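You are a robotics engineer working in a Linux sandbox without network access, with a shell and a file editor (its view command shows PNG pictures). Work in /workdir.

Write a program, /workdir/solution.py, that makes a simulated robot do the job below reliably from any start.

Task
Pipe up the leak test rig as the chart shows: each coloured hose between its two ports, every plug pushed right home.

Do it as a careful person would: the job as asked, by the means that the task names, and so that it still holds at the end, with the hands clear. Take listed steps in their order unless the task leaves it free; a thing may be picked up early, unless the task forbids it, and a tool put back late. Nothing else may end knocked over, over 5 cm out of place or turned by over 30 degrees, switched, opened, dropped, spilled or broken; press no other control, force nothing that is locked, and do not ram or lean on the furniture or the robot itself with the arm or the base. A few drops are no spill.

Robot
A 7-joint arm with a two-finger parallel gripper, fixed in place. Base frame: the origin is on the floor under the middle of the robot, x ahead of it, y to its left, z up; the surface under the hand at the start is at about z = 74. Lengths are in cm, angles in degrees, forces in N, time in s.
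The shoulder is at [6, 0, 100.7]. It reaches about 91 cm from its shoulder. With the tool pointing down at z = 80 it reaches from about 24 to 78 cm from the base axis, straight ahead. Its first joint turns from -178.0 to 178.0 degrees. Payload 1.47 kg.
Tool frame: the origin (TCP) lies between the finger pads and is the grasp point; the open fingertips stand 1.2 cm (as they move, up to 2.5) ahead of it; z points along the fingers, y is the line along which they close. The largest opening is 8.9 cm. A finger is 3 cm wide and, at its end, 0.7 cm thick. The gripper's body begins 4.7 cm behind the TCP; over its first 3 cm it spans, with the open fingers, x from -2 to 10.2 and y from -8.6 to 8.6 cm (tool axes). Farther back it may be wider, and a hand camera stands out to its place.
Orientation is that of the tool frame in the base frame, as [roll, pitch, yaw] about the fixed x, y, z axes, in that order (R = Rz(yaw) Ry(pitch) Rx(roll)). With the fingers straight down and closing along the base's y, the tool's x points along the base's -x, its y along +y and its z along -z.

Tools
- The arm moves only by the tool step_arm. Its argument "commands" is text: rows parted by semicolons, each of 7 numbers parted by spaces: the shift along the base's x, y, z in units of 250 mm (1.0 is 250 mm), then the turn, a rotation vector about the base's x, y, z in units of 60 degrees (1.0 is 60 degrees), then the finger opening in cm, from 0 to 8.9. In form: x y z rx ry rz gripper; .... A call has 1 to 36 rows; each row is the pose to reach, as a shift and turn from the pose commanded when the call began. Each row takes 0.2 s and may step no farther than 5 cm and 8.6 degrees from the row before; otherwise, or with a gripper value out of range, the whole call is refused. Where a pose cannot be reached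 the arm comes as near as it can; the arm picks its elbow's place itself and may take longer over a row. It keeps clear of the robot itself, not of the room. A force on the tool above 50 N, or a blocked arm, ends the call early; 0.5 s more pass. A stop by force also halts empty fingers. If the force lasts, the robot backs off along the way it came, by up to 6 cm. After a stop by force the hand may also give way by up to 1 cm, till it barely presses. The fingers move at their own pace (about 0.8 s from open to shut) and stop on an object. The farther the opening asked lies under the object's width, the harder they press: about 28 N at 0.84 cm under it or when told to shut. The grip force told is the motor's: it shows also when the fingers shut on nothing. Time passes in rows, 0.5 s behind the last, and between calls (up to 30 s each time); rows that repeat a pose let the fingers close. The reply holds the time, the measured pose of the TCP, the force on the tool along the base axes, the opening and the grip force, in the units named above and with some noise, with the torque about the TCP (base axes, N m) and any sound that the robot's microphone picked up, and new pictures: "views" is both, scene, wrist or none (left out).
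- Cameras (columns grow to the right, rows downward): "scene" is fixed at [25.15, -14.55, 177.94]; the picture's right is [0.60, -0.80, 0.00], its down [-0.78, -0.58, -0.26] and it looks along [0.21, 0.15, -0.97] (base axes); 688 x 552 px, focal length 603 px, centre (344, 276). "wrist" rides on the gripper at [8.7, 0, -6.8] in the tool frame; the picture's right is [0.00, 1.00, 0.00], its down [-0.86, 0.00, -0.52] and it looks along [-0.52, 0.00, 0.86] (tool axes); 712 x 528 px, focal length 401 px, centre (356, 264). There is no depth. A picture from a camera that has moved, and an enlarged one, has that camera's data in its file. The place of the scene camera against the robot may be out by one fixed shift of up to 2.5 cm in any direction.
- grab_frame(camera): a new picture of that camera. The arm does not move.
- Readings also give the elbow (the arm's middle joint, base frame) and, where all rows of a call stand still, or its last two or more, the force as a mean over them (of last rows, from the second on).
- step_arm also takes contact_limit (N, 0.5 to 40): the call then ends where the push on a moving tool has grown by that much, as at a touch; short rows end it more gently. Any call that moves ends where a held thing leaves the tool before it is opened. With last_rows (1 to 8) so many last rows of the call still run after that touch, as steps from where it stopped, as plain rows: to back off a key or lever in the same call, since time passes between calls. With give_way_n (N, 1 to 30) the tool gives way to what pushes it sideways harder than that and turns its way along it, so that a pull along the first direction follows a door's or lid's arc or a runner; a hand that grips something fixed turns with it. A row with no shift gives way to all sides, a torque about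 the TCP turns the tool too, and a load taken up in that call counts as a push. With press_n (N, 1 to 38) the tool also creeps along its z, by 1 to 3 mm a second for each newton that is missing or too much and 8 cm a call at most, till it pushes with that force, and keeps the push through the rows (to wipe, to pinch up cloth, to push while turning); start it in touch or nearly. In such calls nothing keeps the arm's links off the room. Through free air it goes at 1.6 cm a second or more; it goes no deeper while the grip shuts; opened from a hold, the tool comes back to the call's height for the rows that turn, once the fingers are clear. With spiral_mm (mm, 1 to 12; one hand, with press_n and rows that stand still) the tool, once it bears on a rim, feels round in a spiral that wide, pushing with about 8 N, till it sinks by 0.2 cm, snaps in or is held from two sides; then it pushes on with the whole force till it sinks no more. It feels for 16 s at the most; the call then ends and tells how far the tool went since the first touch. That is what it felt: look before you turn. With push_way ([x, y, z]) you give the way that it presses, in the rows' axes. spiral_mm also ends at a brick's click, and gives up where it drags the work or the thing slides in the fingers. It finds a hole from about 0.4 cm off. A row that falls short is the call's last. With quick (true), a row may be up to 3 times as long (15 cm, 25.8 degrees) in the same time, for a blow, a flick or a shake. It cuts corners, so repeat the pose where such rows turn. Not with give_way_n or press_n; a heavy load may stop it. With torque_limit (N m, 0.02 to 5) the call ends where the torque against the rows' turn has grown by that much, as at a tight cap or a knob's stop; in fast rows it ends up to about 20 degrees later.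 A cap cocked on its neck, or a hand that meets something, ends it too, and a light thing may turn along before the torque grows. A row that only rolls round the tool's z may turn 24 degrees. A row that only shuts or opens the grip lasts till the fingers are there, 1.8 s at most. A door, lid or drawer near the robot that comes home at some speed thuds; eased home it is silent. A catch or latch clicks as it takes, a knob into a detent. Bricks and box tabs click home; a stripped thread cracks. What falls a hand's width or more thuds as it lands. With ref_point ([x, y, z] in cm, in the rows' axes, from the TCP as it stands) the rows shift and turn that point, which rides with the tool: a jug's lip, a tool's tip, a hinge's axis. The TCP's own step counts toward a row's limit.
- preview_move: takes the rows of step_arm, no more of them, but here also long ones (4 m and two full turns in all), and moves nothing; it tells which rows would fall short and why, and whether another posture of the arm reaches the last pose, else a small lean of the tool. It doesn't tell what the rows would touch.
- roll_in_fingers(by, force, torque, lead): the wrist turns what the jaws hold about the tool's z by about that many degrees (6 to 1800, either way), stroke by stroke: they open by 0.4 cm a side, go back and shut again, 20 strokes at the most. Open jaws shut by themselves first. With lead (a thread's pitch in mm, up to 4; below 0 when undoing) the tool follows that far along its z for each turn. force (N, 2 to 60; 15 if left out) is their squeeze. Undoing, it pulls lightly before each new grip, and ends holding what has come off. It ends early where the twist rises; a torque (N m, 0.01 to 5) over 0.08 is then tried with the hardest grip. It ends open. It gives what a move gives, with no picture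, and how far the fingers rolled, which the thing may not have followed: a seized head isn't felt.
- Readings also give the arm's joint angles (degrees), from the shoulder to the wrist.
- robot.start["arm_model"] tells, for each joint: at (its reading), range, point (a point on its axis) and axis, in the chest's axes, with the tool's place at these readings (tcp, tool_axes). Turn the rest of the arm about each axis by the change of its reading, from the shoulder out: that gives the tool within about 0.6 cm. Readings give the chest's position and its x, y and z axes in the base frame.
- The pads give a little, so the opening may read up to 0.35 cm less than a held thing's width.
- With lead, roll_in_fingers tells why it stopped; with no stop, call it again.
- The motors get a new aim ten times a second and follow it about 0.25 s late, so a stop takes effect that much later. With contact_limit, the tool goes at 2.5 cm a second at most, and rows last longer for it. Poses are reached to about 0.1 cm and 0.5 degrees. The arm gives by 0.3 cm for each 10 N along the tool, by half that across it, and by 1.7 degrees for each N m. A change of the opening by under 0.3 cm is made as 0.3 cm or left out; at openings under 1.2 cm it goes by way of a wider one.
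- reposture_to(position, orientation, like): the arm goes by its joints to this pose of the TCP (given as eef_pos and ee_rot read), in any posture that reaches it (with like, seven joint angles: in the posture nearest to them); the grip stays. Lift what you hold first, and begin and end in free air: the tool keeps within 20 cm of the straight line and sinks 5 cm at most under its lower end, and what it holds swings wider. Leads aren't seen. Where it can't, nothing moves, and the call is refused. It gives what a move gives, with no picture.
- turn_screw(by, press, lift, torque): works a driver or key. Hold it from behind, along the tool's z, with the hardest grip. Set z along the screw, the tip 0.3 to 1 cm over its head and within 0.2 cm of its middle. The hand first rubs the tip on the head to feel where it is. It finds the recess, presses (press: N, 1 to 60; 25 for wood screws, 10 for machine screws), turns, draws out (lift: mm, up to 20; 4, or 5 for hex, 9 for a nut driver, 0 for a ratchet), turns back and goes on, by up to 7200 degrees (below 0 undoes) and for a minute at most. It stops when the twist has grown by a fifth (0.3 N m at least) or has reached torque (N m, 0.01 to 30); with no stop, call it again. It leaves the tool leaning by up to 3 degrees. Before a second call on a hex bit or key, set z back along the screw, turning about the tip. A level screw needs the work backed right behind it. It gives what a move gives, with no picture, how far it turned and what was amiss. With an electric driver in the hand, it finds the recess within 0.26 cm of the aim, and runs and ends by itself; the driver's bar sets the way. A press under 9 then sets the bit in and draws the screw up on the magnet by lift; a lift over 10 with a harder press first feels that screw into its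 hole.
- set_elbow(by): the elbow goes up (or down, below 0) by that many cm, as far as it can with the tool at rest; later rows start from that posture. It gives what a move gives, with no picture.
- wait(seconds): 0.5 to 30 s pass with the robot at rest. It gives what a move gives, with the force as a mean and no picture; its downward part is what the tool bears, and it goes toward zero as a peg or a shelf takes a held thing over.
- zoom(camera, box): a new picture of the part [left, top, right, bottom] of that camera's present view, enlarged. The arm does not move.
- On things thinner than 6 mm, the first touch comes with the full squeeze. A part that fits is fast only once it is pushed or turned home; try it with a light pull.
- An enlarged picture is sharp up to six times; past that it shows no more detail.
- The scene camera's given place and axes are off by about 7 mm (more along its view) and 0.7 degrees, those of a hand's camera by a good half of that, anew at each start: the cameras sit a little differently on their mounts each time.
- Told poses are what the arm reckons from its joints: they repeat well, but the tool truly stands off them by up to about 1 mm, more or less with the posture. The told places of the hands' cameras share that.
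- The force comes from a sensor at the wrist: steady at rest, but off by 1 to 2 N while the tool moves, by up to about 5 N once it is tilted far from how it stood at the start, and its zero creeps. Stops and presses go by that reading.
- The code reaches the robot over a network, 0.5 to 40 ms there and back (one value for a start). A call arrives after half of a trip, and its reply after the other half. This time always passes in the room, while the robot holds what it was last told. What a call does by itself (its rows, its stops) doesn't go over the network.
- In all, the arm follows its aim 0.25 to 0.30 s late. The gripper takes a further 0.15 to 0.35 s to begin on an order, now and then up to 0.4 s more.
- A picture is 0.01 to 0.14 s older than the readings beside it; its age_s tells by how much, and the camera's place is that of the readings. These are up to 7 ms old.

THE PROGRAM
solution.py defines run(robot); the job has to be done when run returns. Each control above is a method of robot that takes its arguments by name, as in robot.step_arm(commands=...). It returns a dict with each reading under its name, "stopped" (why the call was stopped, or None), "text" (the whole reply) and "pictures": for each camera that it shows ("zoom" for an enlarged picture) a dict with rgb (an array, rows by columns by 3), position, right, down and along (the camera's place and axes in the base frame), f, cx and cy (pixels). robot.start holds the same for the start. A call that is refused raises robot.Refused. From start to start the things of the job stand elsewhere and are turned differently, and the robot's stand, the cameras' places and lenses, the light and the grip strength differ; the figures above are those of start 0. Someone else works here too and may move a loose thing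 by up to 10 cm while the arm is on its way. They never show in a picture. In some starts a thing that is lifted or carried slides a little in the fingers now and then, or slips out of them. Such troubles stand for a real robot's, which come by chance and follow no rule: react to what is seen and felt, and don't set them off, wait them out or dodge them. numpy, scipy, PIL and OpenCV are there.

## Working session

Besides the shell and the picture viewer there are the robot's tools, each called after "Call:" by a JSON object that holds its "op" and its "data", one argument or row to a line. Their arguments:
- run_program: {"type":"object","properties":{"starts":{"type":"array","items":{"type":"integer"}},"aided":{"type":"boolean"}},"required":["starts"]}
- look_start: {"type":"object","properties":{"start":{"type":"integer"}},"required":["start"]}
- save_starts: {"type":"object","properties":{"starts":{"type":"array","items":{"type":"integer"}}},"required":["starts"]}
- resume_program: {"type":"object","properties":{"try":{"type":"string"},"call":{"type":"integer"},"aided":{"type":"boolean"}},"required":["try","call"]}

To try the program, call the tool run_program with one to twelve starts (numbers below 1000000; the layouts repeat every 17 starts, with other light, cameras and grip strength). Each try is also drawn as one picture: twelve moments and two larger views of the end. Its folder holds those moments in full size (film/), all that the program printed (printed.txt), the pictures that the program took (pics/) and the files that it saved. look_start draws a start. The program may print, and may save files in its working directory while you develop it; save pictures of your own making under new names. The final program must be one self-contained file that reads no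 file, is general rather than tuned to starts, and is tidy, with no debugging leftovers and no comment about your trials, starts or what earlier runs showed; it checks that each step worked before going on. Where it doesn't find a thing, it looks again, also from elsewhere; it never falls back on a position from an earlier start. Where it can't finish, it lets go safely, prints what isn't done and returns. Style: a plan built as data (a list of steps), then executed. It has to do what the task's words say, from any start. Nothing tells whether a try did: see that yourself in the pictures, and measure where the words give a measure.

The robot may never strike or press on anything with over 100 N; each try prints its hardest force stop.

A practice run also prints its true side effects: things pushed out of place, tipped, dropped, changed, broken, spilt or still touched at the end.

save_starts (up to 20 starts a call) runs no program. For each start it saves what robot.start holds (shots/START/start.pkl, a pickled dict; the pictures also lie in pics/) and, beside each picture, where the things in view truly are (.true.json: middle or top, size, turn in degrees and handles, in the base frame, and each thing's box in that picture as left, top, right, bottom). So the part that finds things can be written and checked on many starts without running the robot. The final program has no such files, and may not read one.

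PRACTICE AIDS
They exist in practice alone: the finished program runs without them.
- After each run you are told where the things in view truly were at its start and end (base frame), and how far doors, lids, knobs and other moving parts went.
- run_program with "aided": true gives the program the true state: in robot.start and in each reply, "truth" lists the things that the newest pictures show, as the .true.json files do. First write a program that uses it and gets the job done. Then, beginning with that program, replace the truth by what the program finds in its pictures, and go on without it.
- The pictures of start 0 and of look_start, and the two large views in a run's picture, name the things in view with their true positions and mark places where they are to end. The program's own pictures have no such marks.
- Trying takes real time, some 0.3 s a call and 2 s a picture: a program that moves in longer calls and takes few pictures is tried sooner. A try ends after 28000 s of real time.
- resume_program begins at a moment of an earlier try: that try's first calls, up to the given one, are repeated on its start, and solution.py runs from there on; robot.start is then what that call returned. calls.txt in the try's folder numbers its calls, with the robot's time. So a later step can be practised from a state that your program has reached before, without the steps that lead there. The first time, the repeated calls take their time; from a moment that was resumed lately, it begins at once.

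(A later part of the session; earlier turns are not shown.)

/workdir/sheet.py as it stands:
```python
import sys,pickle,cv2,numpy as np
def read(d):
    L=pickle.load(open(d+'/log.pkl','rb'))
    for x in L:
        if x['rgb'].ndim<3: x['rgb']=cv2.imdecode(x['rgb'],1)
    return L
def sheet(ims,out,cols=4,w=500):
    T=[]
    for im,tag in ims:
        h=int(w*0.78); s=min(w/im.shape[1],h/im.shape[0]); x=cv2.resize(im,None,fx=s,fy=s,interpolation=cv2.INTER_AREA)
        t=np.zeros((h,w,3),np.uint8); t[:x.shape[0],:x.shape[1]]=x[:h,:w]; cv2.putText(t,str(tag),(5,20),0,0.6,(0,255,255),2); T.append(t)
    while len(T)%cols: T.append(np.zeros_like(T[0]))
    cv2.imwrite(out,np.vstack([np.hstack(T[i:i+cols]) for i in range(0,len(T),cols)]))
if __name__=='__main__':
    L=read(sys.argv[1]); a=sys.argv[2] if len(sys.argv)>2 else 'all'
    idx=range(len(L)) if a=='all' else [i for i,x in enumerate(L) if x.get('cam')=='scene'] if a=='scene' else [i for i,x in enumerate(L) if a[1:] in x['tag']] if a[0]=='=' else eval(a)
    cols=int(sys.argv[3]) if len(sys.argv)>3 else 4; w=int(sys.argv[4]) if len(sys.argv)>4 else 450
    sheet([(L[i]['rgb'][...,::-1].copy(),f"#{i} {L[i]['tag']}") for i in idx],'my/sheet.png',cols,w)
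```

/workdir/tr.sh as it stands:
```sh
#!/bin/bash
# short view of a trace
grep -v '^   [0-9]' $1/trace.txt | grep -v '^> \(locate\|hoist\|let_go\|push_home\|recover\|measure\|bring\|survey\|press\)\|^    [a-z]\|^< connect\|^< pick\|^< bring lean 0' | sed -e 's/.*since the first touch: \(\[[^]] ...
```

```bash
cd /workdir; cat runs/015_start13/printed.txt | cut -c1-500; echo; cat runs/016_start13/printed.txt | cut -c1-500; ls runs/014_start0
```

```text
{'name': 'blue hose plug', 'centre': [31.1, 48.9, 84.7], 'size': [1.5, 1.5, 4.8], 'yaw': 61.0, 'tilt': 3, 'foot_top_z': [82.3, 87.1]}
held [-0.59 -0.01  2.92] 30.7 -0.011 inplane err 1.4
a0 b0 (-0.93|-0 0 5) (-1.35|0 -0 8) (-1.39|0 -0 10) (-1.42|0 -1 12) (-1.45|0 -0 13) (-1.49|-1 -1 14) (-1.52|-1 0 16) (-1.97|-0 2 12)SNAP (-1.97|0 1 14) (-1.97|1 -1 17) lat [-0.04  0.07] true [-0.02  0.1   0.91] 1
   heard pop
   pull -9.2
held [-0.63 -0.01  2.86] 32.2 -0.008 inplane err 0.6
a4 b0 (-0.90|0 0 5) (-1.22|-0 -0 10) (-1.23|1 -2 12) (-1.24|-0 -1 14) (-1.26|-1 0 15) (-1.28|-0 -1 18) (-1.31|-0 -0 19) (-1.33|0 -1 21) (-1.36|0 -0 22) (-1.48|0 0 23) (-1.57|0 1 23) (-1.61|1 -0 25) lat [0.11 0.08] true [-0.16  0.1   1.31] 4
   pull -3.3
held [-0.75  0.    2.74] 32.1 0.005 inplane err -0.9
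a-4 b0 (-0.89|-0 0 5) (-1.24|0 -2 11) (-1.25|0 0 11) (-1.26|-1 0 12) (-1.27|1 -2 16) (-1.28|1 -1 17) (-1.29|-0 0 20) (-1.31|-0 -1 22) (-1.32|-0 0 23) (-1.36|-0 -1 26) lat [-0.1   0.06] true [0.12 0.1  1.51] 5
   pull -3.8
held [-0.82  0.    2.69] 31.5 0.003 inplane err 2.4
a0 b4 (-0.38|-0 -2 8) (-0.38|-0 -0 10) (-0.38|1 -1 12) (-0.39|-1 0 13) (-0.39|-0 -1 16) (-0.39|-0 -0 18) (-0.41|-0 -1 21) (-0.41|-1 0 22) (-0.48|-2 1 22) (-0.57|-2 -1 24) lat [-0.27 -0.03] true [-0.09  0.17  2.31] 8
   pull -0.3
held [-0.81  0.01  2.65] 34.2 0.01 inplane err 8.4
a0 b-4 (-0.91|-1 0 6) (-1.23|-1 2 6) (-1.24|0 -1 12) (-1.24|0 -1 14) (-1.26|-0 -1 16) (-1.26|0 -0 18) (-1.28|-0 -1 21) (-1.28|-1 0 22) (-1.30|-0 -0 24) (-1.36|1 -0 26) lat [-0.07  0.1 ] true [-0.02 -0.04  1.51] 5
   pull -4.8
held [-0.66 -0.01  2.62] 42.4 -0.01 inplane err 0.7
a8 b0 (-0.90|-0 -0 7) (-0.99|0 -2 10) (-1.03|-0 1 11) (-1.03|-0 0 13) (-1.29|1 0 12) (-1.29|0 -1 15) (-1.29|0 -0 17) (-1.30|1 -1 18) (-1.30|1 -0 21) (-1.31|-0 -0 22) (-1.34|-0 -0 25) lat [0.11 0.01] true [-0.23  0.03  1.61] 6
   pull -4.2
held [-0.73  0.01  2.55] 42.8 0.006 inplane err -3.1
a-8 b0 (-0.86|-1 0 7) (-0.93|0 -0 11) (-0.96|0 -1 13) (-0.98|-0 0 15) (-1.11|-1 0 16) (-1.12|-0 -1 18) (-1.13|-0 -0 20) (-1.14|0 -1 23) (-1.15|0 -0 25) lat [-0.13  0.03] true [0.33 0.03 1.71] 9
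   pull -4.5

a0 b0 (-0.93|5|-2 -0) (-1.33|8|-5 2) (-1.40|11|-4 2) (-1.44|12|-4 1) (-1.48|14|-5 -1) wait [-5.5 -0.6] [1.6 0.7] true [0.05 0.03 1.41] 2
a4 b0 (-0.91|6|1 6) (-1.21|5|-2 4) (-1.23|10|-4 0) (-1.24|12|-4 1) (-1.26|12|-4 2) (-1.32|15|-2 2) wait [-5.1  3.1] [0.7 1.3] true [-0.16  0.1   1.51] 4
a-4 b0 (-0.98|5|-9 -3) (-1.04|7|-4 -1) (-1.31|8|-6 1) (-1.31|13|-2 1) wait [-3.4  0.5] [1.  0.6] true [0.19 0.03 1.61] 5
a0 b4 (-0.99|8|-4 -5) (-1.28|8|-0 -1) (-1.28|10|1 -2) (-1.31|12|2 -0) (-1.33|14|2 -4) wait [ 1.3 -3.5] [1.3 0.8] true [0.05 0.17 1.51] 3
a0 b-4 (-0.97|6|-0 -3) (-1.04|9|2 -3) (-1.28|6|-1 -3) (-1.29|12|1 -3) (-1.29|13|3 -2) wait [-1.8 -3.1] [0.6 1.1] true [ 0.05 -0.11  1.61] 5
a7 b0 (-0.91|6|-0 1) (-0.98|9|-2 3) (-1.02|10|1 -3) (-1.27|8|-7 2) (-1.26|10|-5 1) (-1.27|13|-3 0) (-1.27|14|-3 2) wait [-4.8 -0. ] [0.7 1.5] true [-0.23  0.03  1.61] 5
a-7 b0 (-0.89|6|9 -3) (-0.93|9|8 -1) (-1.00|11|4 -3) (-1.04|12|5 -3) (-1.05|14|2 -2) wait [ 5.2 -2.6] [1.6 0.4] true [0.33 0.03 1.81] 9
a0 b0 (-0.98|5|2 1) (-1.41|8|3 1) (-1.48|11|0 1) (-1.51|13|0 2) (-1.55|14|5 2) wait [3.4 3.8] [1.2 1.2] true [0.05 0.03 1.41] 2
calls.txt
film
film.png
log.pkl
pics
printed.txt
rig.pkl
solution.py
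trace.txt
```

```bash
cd /workdir; for s in 8 10 13; do echo == $s; ./tr.sh runs/014_start$s 150 | grep -v '^ \[\|^< press\|sank\|REFUSED' | sed -e 's/ err\[[^]]*\] yaw[-0-9]* tilt[0-9/]*//g' | head -60; done
```

```text
== 8
< survey [47.90 44.86 74.01] -44.9 mount[0.28 -0.22 0.12][0.36 0.05 -0.20]
> connect blue AIR IN 
 blue [-22.4 -4.2 0.9] az-85 dip-0 s1.00 | blue [-26.6 -4.5 0.9] az-86 dip0 s1.00
  pick angle90 roll10 skew0 op3.0 sh0.0 cost0.9 [-22.4 -4.2 0.9]
> put_down None 
 blue [-24.6 -23.0 0.8] az-99 dip0 s1.00 | blue [-35.0 -18.5 0.8] az-156 dip2 s1.00 err[-0.15 0.10 0.01] yaw-1 ti
  pick angle30 roll0 skew-12 op3.0 sh0.0 cost4.1 [-24.6 -23.0 0.8]
> connect blue IN AIR 
 blue [-14.0 -14.9 2.2] az-80 dip75 s0.77
  pick angle30 roll60 skew0 op3.0 sh0.0 cost3.2 [-14.0 -14.9 2.2]
! pick the fingers did not shut on the plug alone
> put_down AIR 
 blue [-18.1 -20.4 1.0] az-156 dip3 s0.97
  pick angle30 roll0 skew0 op3.0 sh0.0 cost4.6 [-18.1 -20.4 1.0]
! push_home the plug did not snap in
> put_down AIR 
 blue [-6.4 -16.6 0.9] az43 dip24 s0.99
  pick angle30 roll20 skew-12 op3.0 sh0.0 cost3.1 [-6.4 -16.6 0.9]
! push_home the plug did not snap in
> put_down AIR 
! connect blue is not in IN
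> connect red OPEN A 
 red [25.3 -6.6 0.8] az-81 dip0 s0.97 | red [22.9 -5.7 1.0] az-105 dip-8 s0.91
  pick angle90 roll0 skew12 op2.3 sh1.0 cost4.0 [25.3 -6.6 0.8]
> put_down None 
 red [29.5 -19.6 0.8] az-54 dip-0 s0.93 | red [30.0 -17.6 1.0] az-64 dip-7 s0.80 err[-0.09 0.06 0.09] yaw-176 t
  pick angle42 roll-10 skew12 op3.0 sh0.0 cost7.6 [30.0 -17.6 1.0]
< bring lean -20
> connect red A OPEN 
 red [-3.6 -14.8 1.9] az-38 dip46 s0.95
  pick angle30 roll45 skew0 op3.0 sh0.0 cost9.4 [-3.6 -14.8 1.9]
> connect yellow SHUT B 
 yellow [-43.3 -7.9 1.2] az-110 dip5 s0.99 | yellow [-38.4 -8.9 1.6] az-106 dip3 s1.00 err[-0.12 0.17 0.45] yaw1 
  pick angle90 roll-10 skew0 op3.0 sh0.0 cost1.3 [-38.4 -8.9 1.6]
> put_down None 
 yellow [-32.8 -19.9 0.9] az-107 dip1 s1.00
  pick angle30 roll-10 skew-12 op3.0 sh0.0 cost1.2 [-32.8 -19.9 0.9]
! push_home the plug did not snap in
> put_down None 
 yellow [-29.8 -19.2 0.7] az168 dip19 s1.00
  pick angle30 roll20 skew0 op3.0 sh0.0 cost0.5 [-29.8 -19.2 0.7]
> connect yellow B SHUT 
 yellow [-11.6 -21.3 0.9] az-45 dip12 s0.84
  pick angle30 roll0 skew0 op3.0 sh0.0 cost0.7 [-11.6 -21.3 0.9]
! pick the plug is no longer where it was seen
 yellow [-11.6 -21.3 1.0] az-46 dip11 s0.89
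  pick angle30 roll32 skew0 op2.3 sh0.0 cost2.0 [-11.6 -21.3 1.0]
> connect green SENSE C 
 green [-32.0 -17.7 0.7] az-147 dip1 s0.96 | green [-33.7 -15.5 0.6] az-140 dip1 s0.94 err[-0.12 0.04 -0.15] yaw0
  pick angle36 roll0 skew-12 op2.3 sh0.0 cost5.9 [-32.0 -17.7 0.7]
! push_home the plug did not snap in
> put_down None 
 green [24.0 -13.9 1.0] az117 dip6 s0.91 | green [21.9 -17.1 1.0] az-178 dip2 s0.90
  pick angle30 roll-10 skew12 op3.0 sh0.0 cost6.1 [21.9 -17.1 1.0]
> connect green C SENSE 
 green [11.6 -15.7 2.2] az-162 dip54 s0.73
  pick angle30 roll-90 skew0 op3.0 sh0.0 cost1.9 [11.6 -15.7 2.2]
== 10
< survey [44.26 41.26 73.98] -44.9 mount[-0.08 -0.07 -0.03][0.23 0.26 -0.05]
> connect blue AIR IN 
 blue [-12.9 -25.2 0.9] az-79 dip-0 s1.00 | blue [-17.0 -26.0 0.9] az-79 dip-1 s1.00 err[-0.13 -0.01 0.14] yaw0 t
  pick angle42 roll10 skew0 op3.0 sh0.0 cost1.6 [-12.9 -25.2 0.9]
< bring lean -20
> connect blue IN AIR 
 blue [-10.7 -20.2 1.1] az-26 dip16 s1.00
  pick angle30 roll0 skew12 op3.0 sh0.0 cost1.0 [-10.7 -20.2 1.1]
> connect red OPEN A 
 red [17.9 -19.4 0.9] az-77 dip-0 s1.00 | red [13.8 -20.5 0.9] az-79 dip3 s1.00
  pick angle90 roll10 skew0 op3.0 sh0.0 cost1.0 [17.9 -19.4 0.9]
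> put_down None 
 red [15.1 -22.7 1.0] az-101 dip-2 s1.00 | red [27.4 -22.6 1.2] az-69 dip-15 s1.00 err[-0.14 -0.08 0.19] yaw5 til
  pick angle42 roll0 skew0 op3.0 sh0.0 cost2.6 [27.4 -22.6 1.2]
< bring lean -20
> connect red A OPEN 
 red [6.8 -12.1 2.4] az-89 dip35 s0.99
  pick angle75 roll32 skew0 op2.3 sh1.0 cost8.2 [6.8 -12.1 2.4]
> put_down OPEN 
 red [2.0 -17.6 0.9] az79 dip1 s1.00
  pick angle75 roll-20 skew12 op2.3 sh0.0 cost2.7 [2.0 -17.6 0.9]
> put_down OPEN 
 red [5.3 -17.2 1.1] az98 dip19 s1.00
  pick angle42 roll32 skew12 op3.0 sh0.0 cost4.3 [5.3 -17.2 1.1]
! pick the fingers did not shut on the plug alone
 red [4.7 -17.3 1.1] az97 dip19 s0.99
  pick angle75 roll0 skew0 op3.0 sh0.0 cost1.2 [4.7 -17.3 1.1]
> put_down OPEN 
 red [5.4 -17.1 1.1] az112 dip18 s0.95
  pick angle42 roll10 skew12 op3.0 sh0.0 cost6.6 [5.4 -17.1 1.1]
< bring lean -20
> connect yellow SHUT B 
 yellow [-43.3 -20.7 0.9] az-76 dip-1 s1.00 | yellow [-39.2 -19.7 0.9] az-76 dip-0 s1.00 err[-0.21 -0.08 0.17] ya
  pick angle42 roll-10 skew-12 op3.0 sh0.0 cost6.4 [-39.2 -19.7 0.9]
! push_home the plug did not snap in
> put_down None 
 yellow [-10.5 -21.5 1.1] az22 dip17 s0.93 | yellow [-12.3 -18.8 0.9] az86 dip0 s0.92 err[-0.06 0.02 0.06] yaw-0 
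  pick angle90 roll10 skew0 op3.0 sh1.0 cost2.3 [-12.3 -18.8 0.9]
> put_down None 
 yellow [-12.3 -20.3 1.0] az34 dip1 s1.00 | yellow [-14.0 -27.5 1.1] az-54 dip14 s1.00 err[-0.05 -0.09 0.18] yaw-2 
  pick angle42 roll-10 skew0 op3.0 sh0.0 cost2.5 [-14.0 -27.5 1.1]
> connect yellow B SHUT 
 yellow [-3.2 -16.5 1.1] az6 dip11 s1.00
  pick angle30 roll10 skew12 op2.3 sh0.0 cost3.5 [-3.2 -16.5 1.1]
! push_home the plug did not snap in
> put_down SHUT 
 yellow [-2.7 -17.4 1.1] az14 dip19 s1.00
  pick angle30 roll10 skew0 op3.0 sh0.0 cost0.2 [-2.7 -17.4 1.1]
> connect green SENSE C 
 green [-21.2 -23.8 0.9] az-99 dip-0 s1.00 | green [-25.2 -23.2 0.9] az-99 dip-0 s1.00 err[-0.19 -0.07 0.07] yaw0
  pick angle36 roll10 skew0 op3.0 sh0.0 cost1.6 [-21.2 -23.8 0.9]
! push_home the plug did not snap in
> put_down None 
 green [26.4 -9.5 1.9] az126 dip-31 s0.90 | green [28.1 -6.4 1.0] az66 dip-6 s0.89 err[0.05 0.07 0.11] yaw-171
  pick angle90 roll0 skew0 op3.0 sh0.0 cost2.5 [26.4 -9.5 1.9]
> put_down None 
 green [27.7 -14.4 1.5] az123 dip-23 s0.95 | green [28.4 -11.0 0.9] az69 dip-4 s0.90 err[0.03 0.10 -0.00] yaw-
  pick angle42 roll10 skew-22 op3.0 sh0.0 cost6.7 [27.7 -14.4 1.5]
> connect green C SENSE 
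 green [12.4 -15.7 1.9] az-72 dip44 s0.88
== 13
< survey [47.83 44.69 73.99] -45.0 mount[-0.29 -0.03 -0.31][-0.04 -0.01 -0.13]
> connect blue AIR IN 
 blue [-25.0 -15.9 0.9] az-125 dip0 s1.00 | blue [-21.6 -18.3 0.9] az-124 dip0 s1.00 err[-0.15 -0.03 0.22] yaw1 t
  pick angle42 roll10 skew-22 op3.0 sh0.0 cost7.8 [-21.6 -18.3 0.9]
< bring lean -20
! push_home the plug did not snap in
> put_down None 
 blue [-24.4 -22.3 0.9] az172 dip1 s1.00 | blue [-22.6 -15.8 0.9] az158 dip2 s1.00 err[-0.10 -0.03 0.05] yaw-1 ti
  pick angle30 roll10 skew0 op3.0 sh0.0 cost0.5 [-24.4 -22.3 0.9]
> connect blue IN AIR 
 blue [-2.6 -20.8 1.1] az-20 dip20 s0.96
  pick angle30 roll0 skew0 op3.0 sh0.0 cost0.2 [-2.6 -20.8 1.1]
> connect red OPEN A 
 red [21.9 -10.3 0.9] az-122 dip1 s1.00 | red [26.4 -12.3 0.9] az-119 dip4 s1.00
  pick angle75 roll10 skew0 op3.0 sh0.0 cost0.4 [26.4 -12.3 0.9]
> put_down None 
 red [30.6 -22.7 1.0] az-84 dip4 s1.00 | red [39.2 -9.1 1.0] az13 dip4 s0.95
  pick angle36 roll0 skew0 op3.0 sh0.0 cost0.9 [30.6 -22.7 1.0]
> connect red A OPEN 
 red [-0.4 -19.1 1.1] az-27 dip18 s1.00
  pick angle30 roll32 skew0 op3.0 sh0.0 cost0.7 [-0.4 -19.1 1.1]
> connect yellow SHUT B 
 yellow [-34.3 -22.7 0.9] az-92 dip-0 s1.00 | yellow [-30.1 -22.9 0.9] az-92 dip0 s1.00 err[-0.12 -0.11 0.19] yaw
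  pick angle30 roll0 skew0 op3.0 sh0.0 cost0.4 [-30.1 -22.9 0.9]
> connect yellow B SHUT 
 yellow [1.5 -15.9 1.0] az12 dip5 s1.00
  pick angle36 roll10 skew12 op3.0 sh0.0 cost6.4 [1.5 -15.9 1.0]
! push_home the plug slipped out
 yellow [-5.6 -5.9 2.2] az75 dip30 s0.89
  pick angle75 roll10 skew0 op3.0 sh0.0 cost9.9 [-5.6 -5.9 2.2]
! pick something is under the fingers
 yellow [-19.0 8.6 1.9] az138 dip70 s0.81 | yellow [-5.5 -6.6 2.1] az65 dip49 s0.78 err[-0.61 -0.25 -0.13] yaw6
  pick angle36 roll-30 skew12 op3.0 sh0.0 cost12.8 [-5.5 -6.6 2.1]
! pick the plug is no longer where it was seen
! connect yellow is not in B
> connect green SENSE C 
 green [-34.9 -12.0 0.9] az-64 dip0 s0.97 | green [-31.2 -10.2 0.9] az-64 dip0 s0.96 err[-0.12 -0.12 0.07] yaw-0
  pick angle75 roll10 skew0 op3.0 sh0.0 cost0.5 [-31.2 -10.2 0.9]
> put_down None 
 green [-36.6 -18.7 0.9] az-122 dip-0 s0.99 | green [-27.2 -22.9 0.9] az-96 dip1 s0.97 err[-0.12 -0.16 0.18] yaw
  pick angle30 roll0 skew0 op3.0 sh0.0 cost0.3 [-27.2 -22.9 0.9]
> connect green C SENSE 
 green [17.8 -22.0 1.1] az-22 dip18 s0.93
  pick angle30 roll0 skew12 op3.0 sh0.0 cost1.2 [17.8 -22.0 1.1]
> connect white FILL D 
 white [21.5 -23.0 0.9] az-147 dip1 s1.00 | white [20.6 -20.4 0.9] az-138 dip0 s1.00 err[-0.05 -0.12 0.10] yaw0 t
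  pick angle30 roll0 skew0 op2.3 sh0.0 cost1.7 [21.5 -23.0 0.9]
> connect white D FILL 
 white [17.6 -18.7 1.0] az1 dip17 s1.00
  pick angle30 roll10 skew12 op3.0 sh0.0 cost4.0 [17.6 -18.7 1.0]
```

```bash
cd /workdir; python3 sheet.py runs/014_start13 scene 5 380
```

```text
(no output)
```

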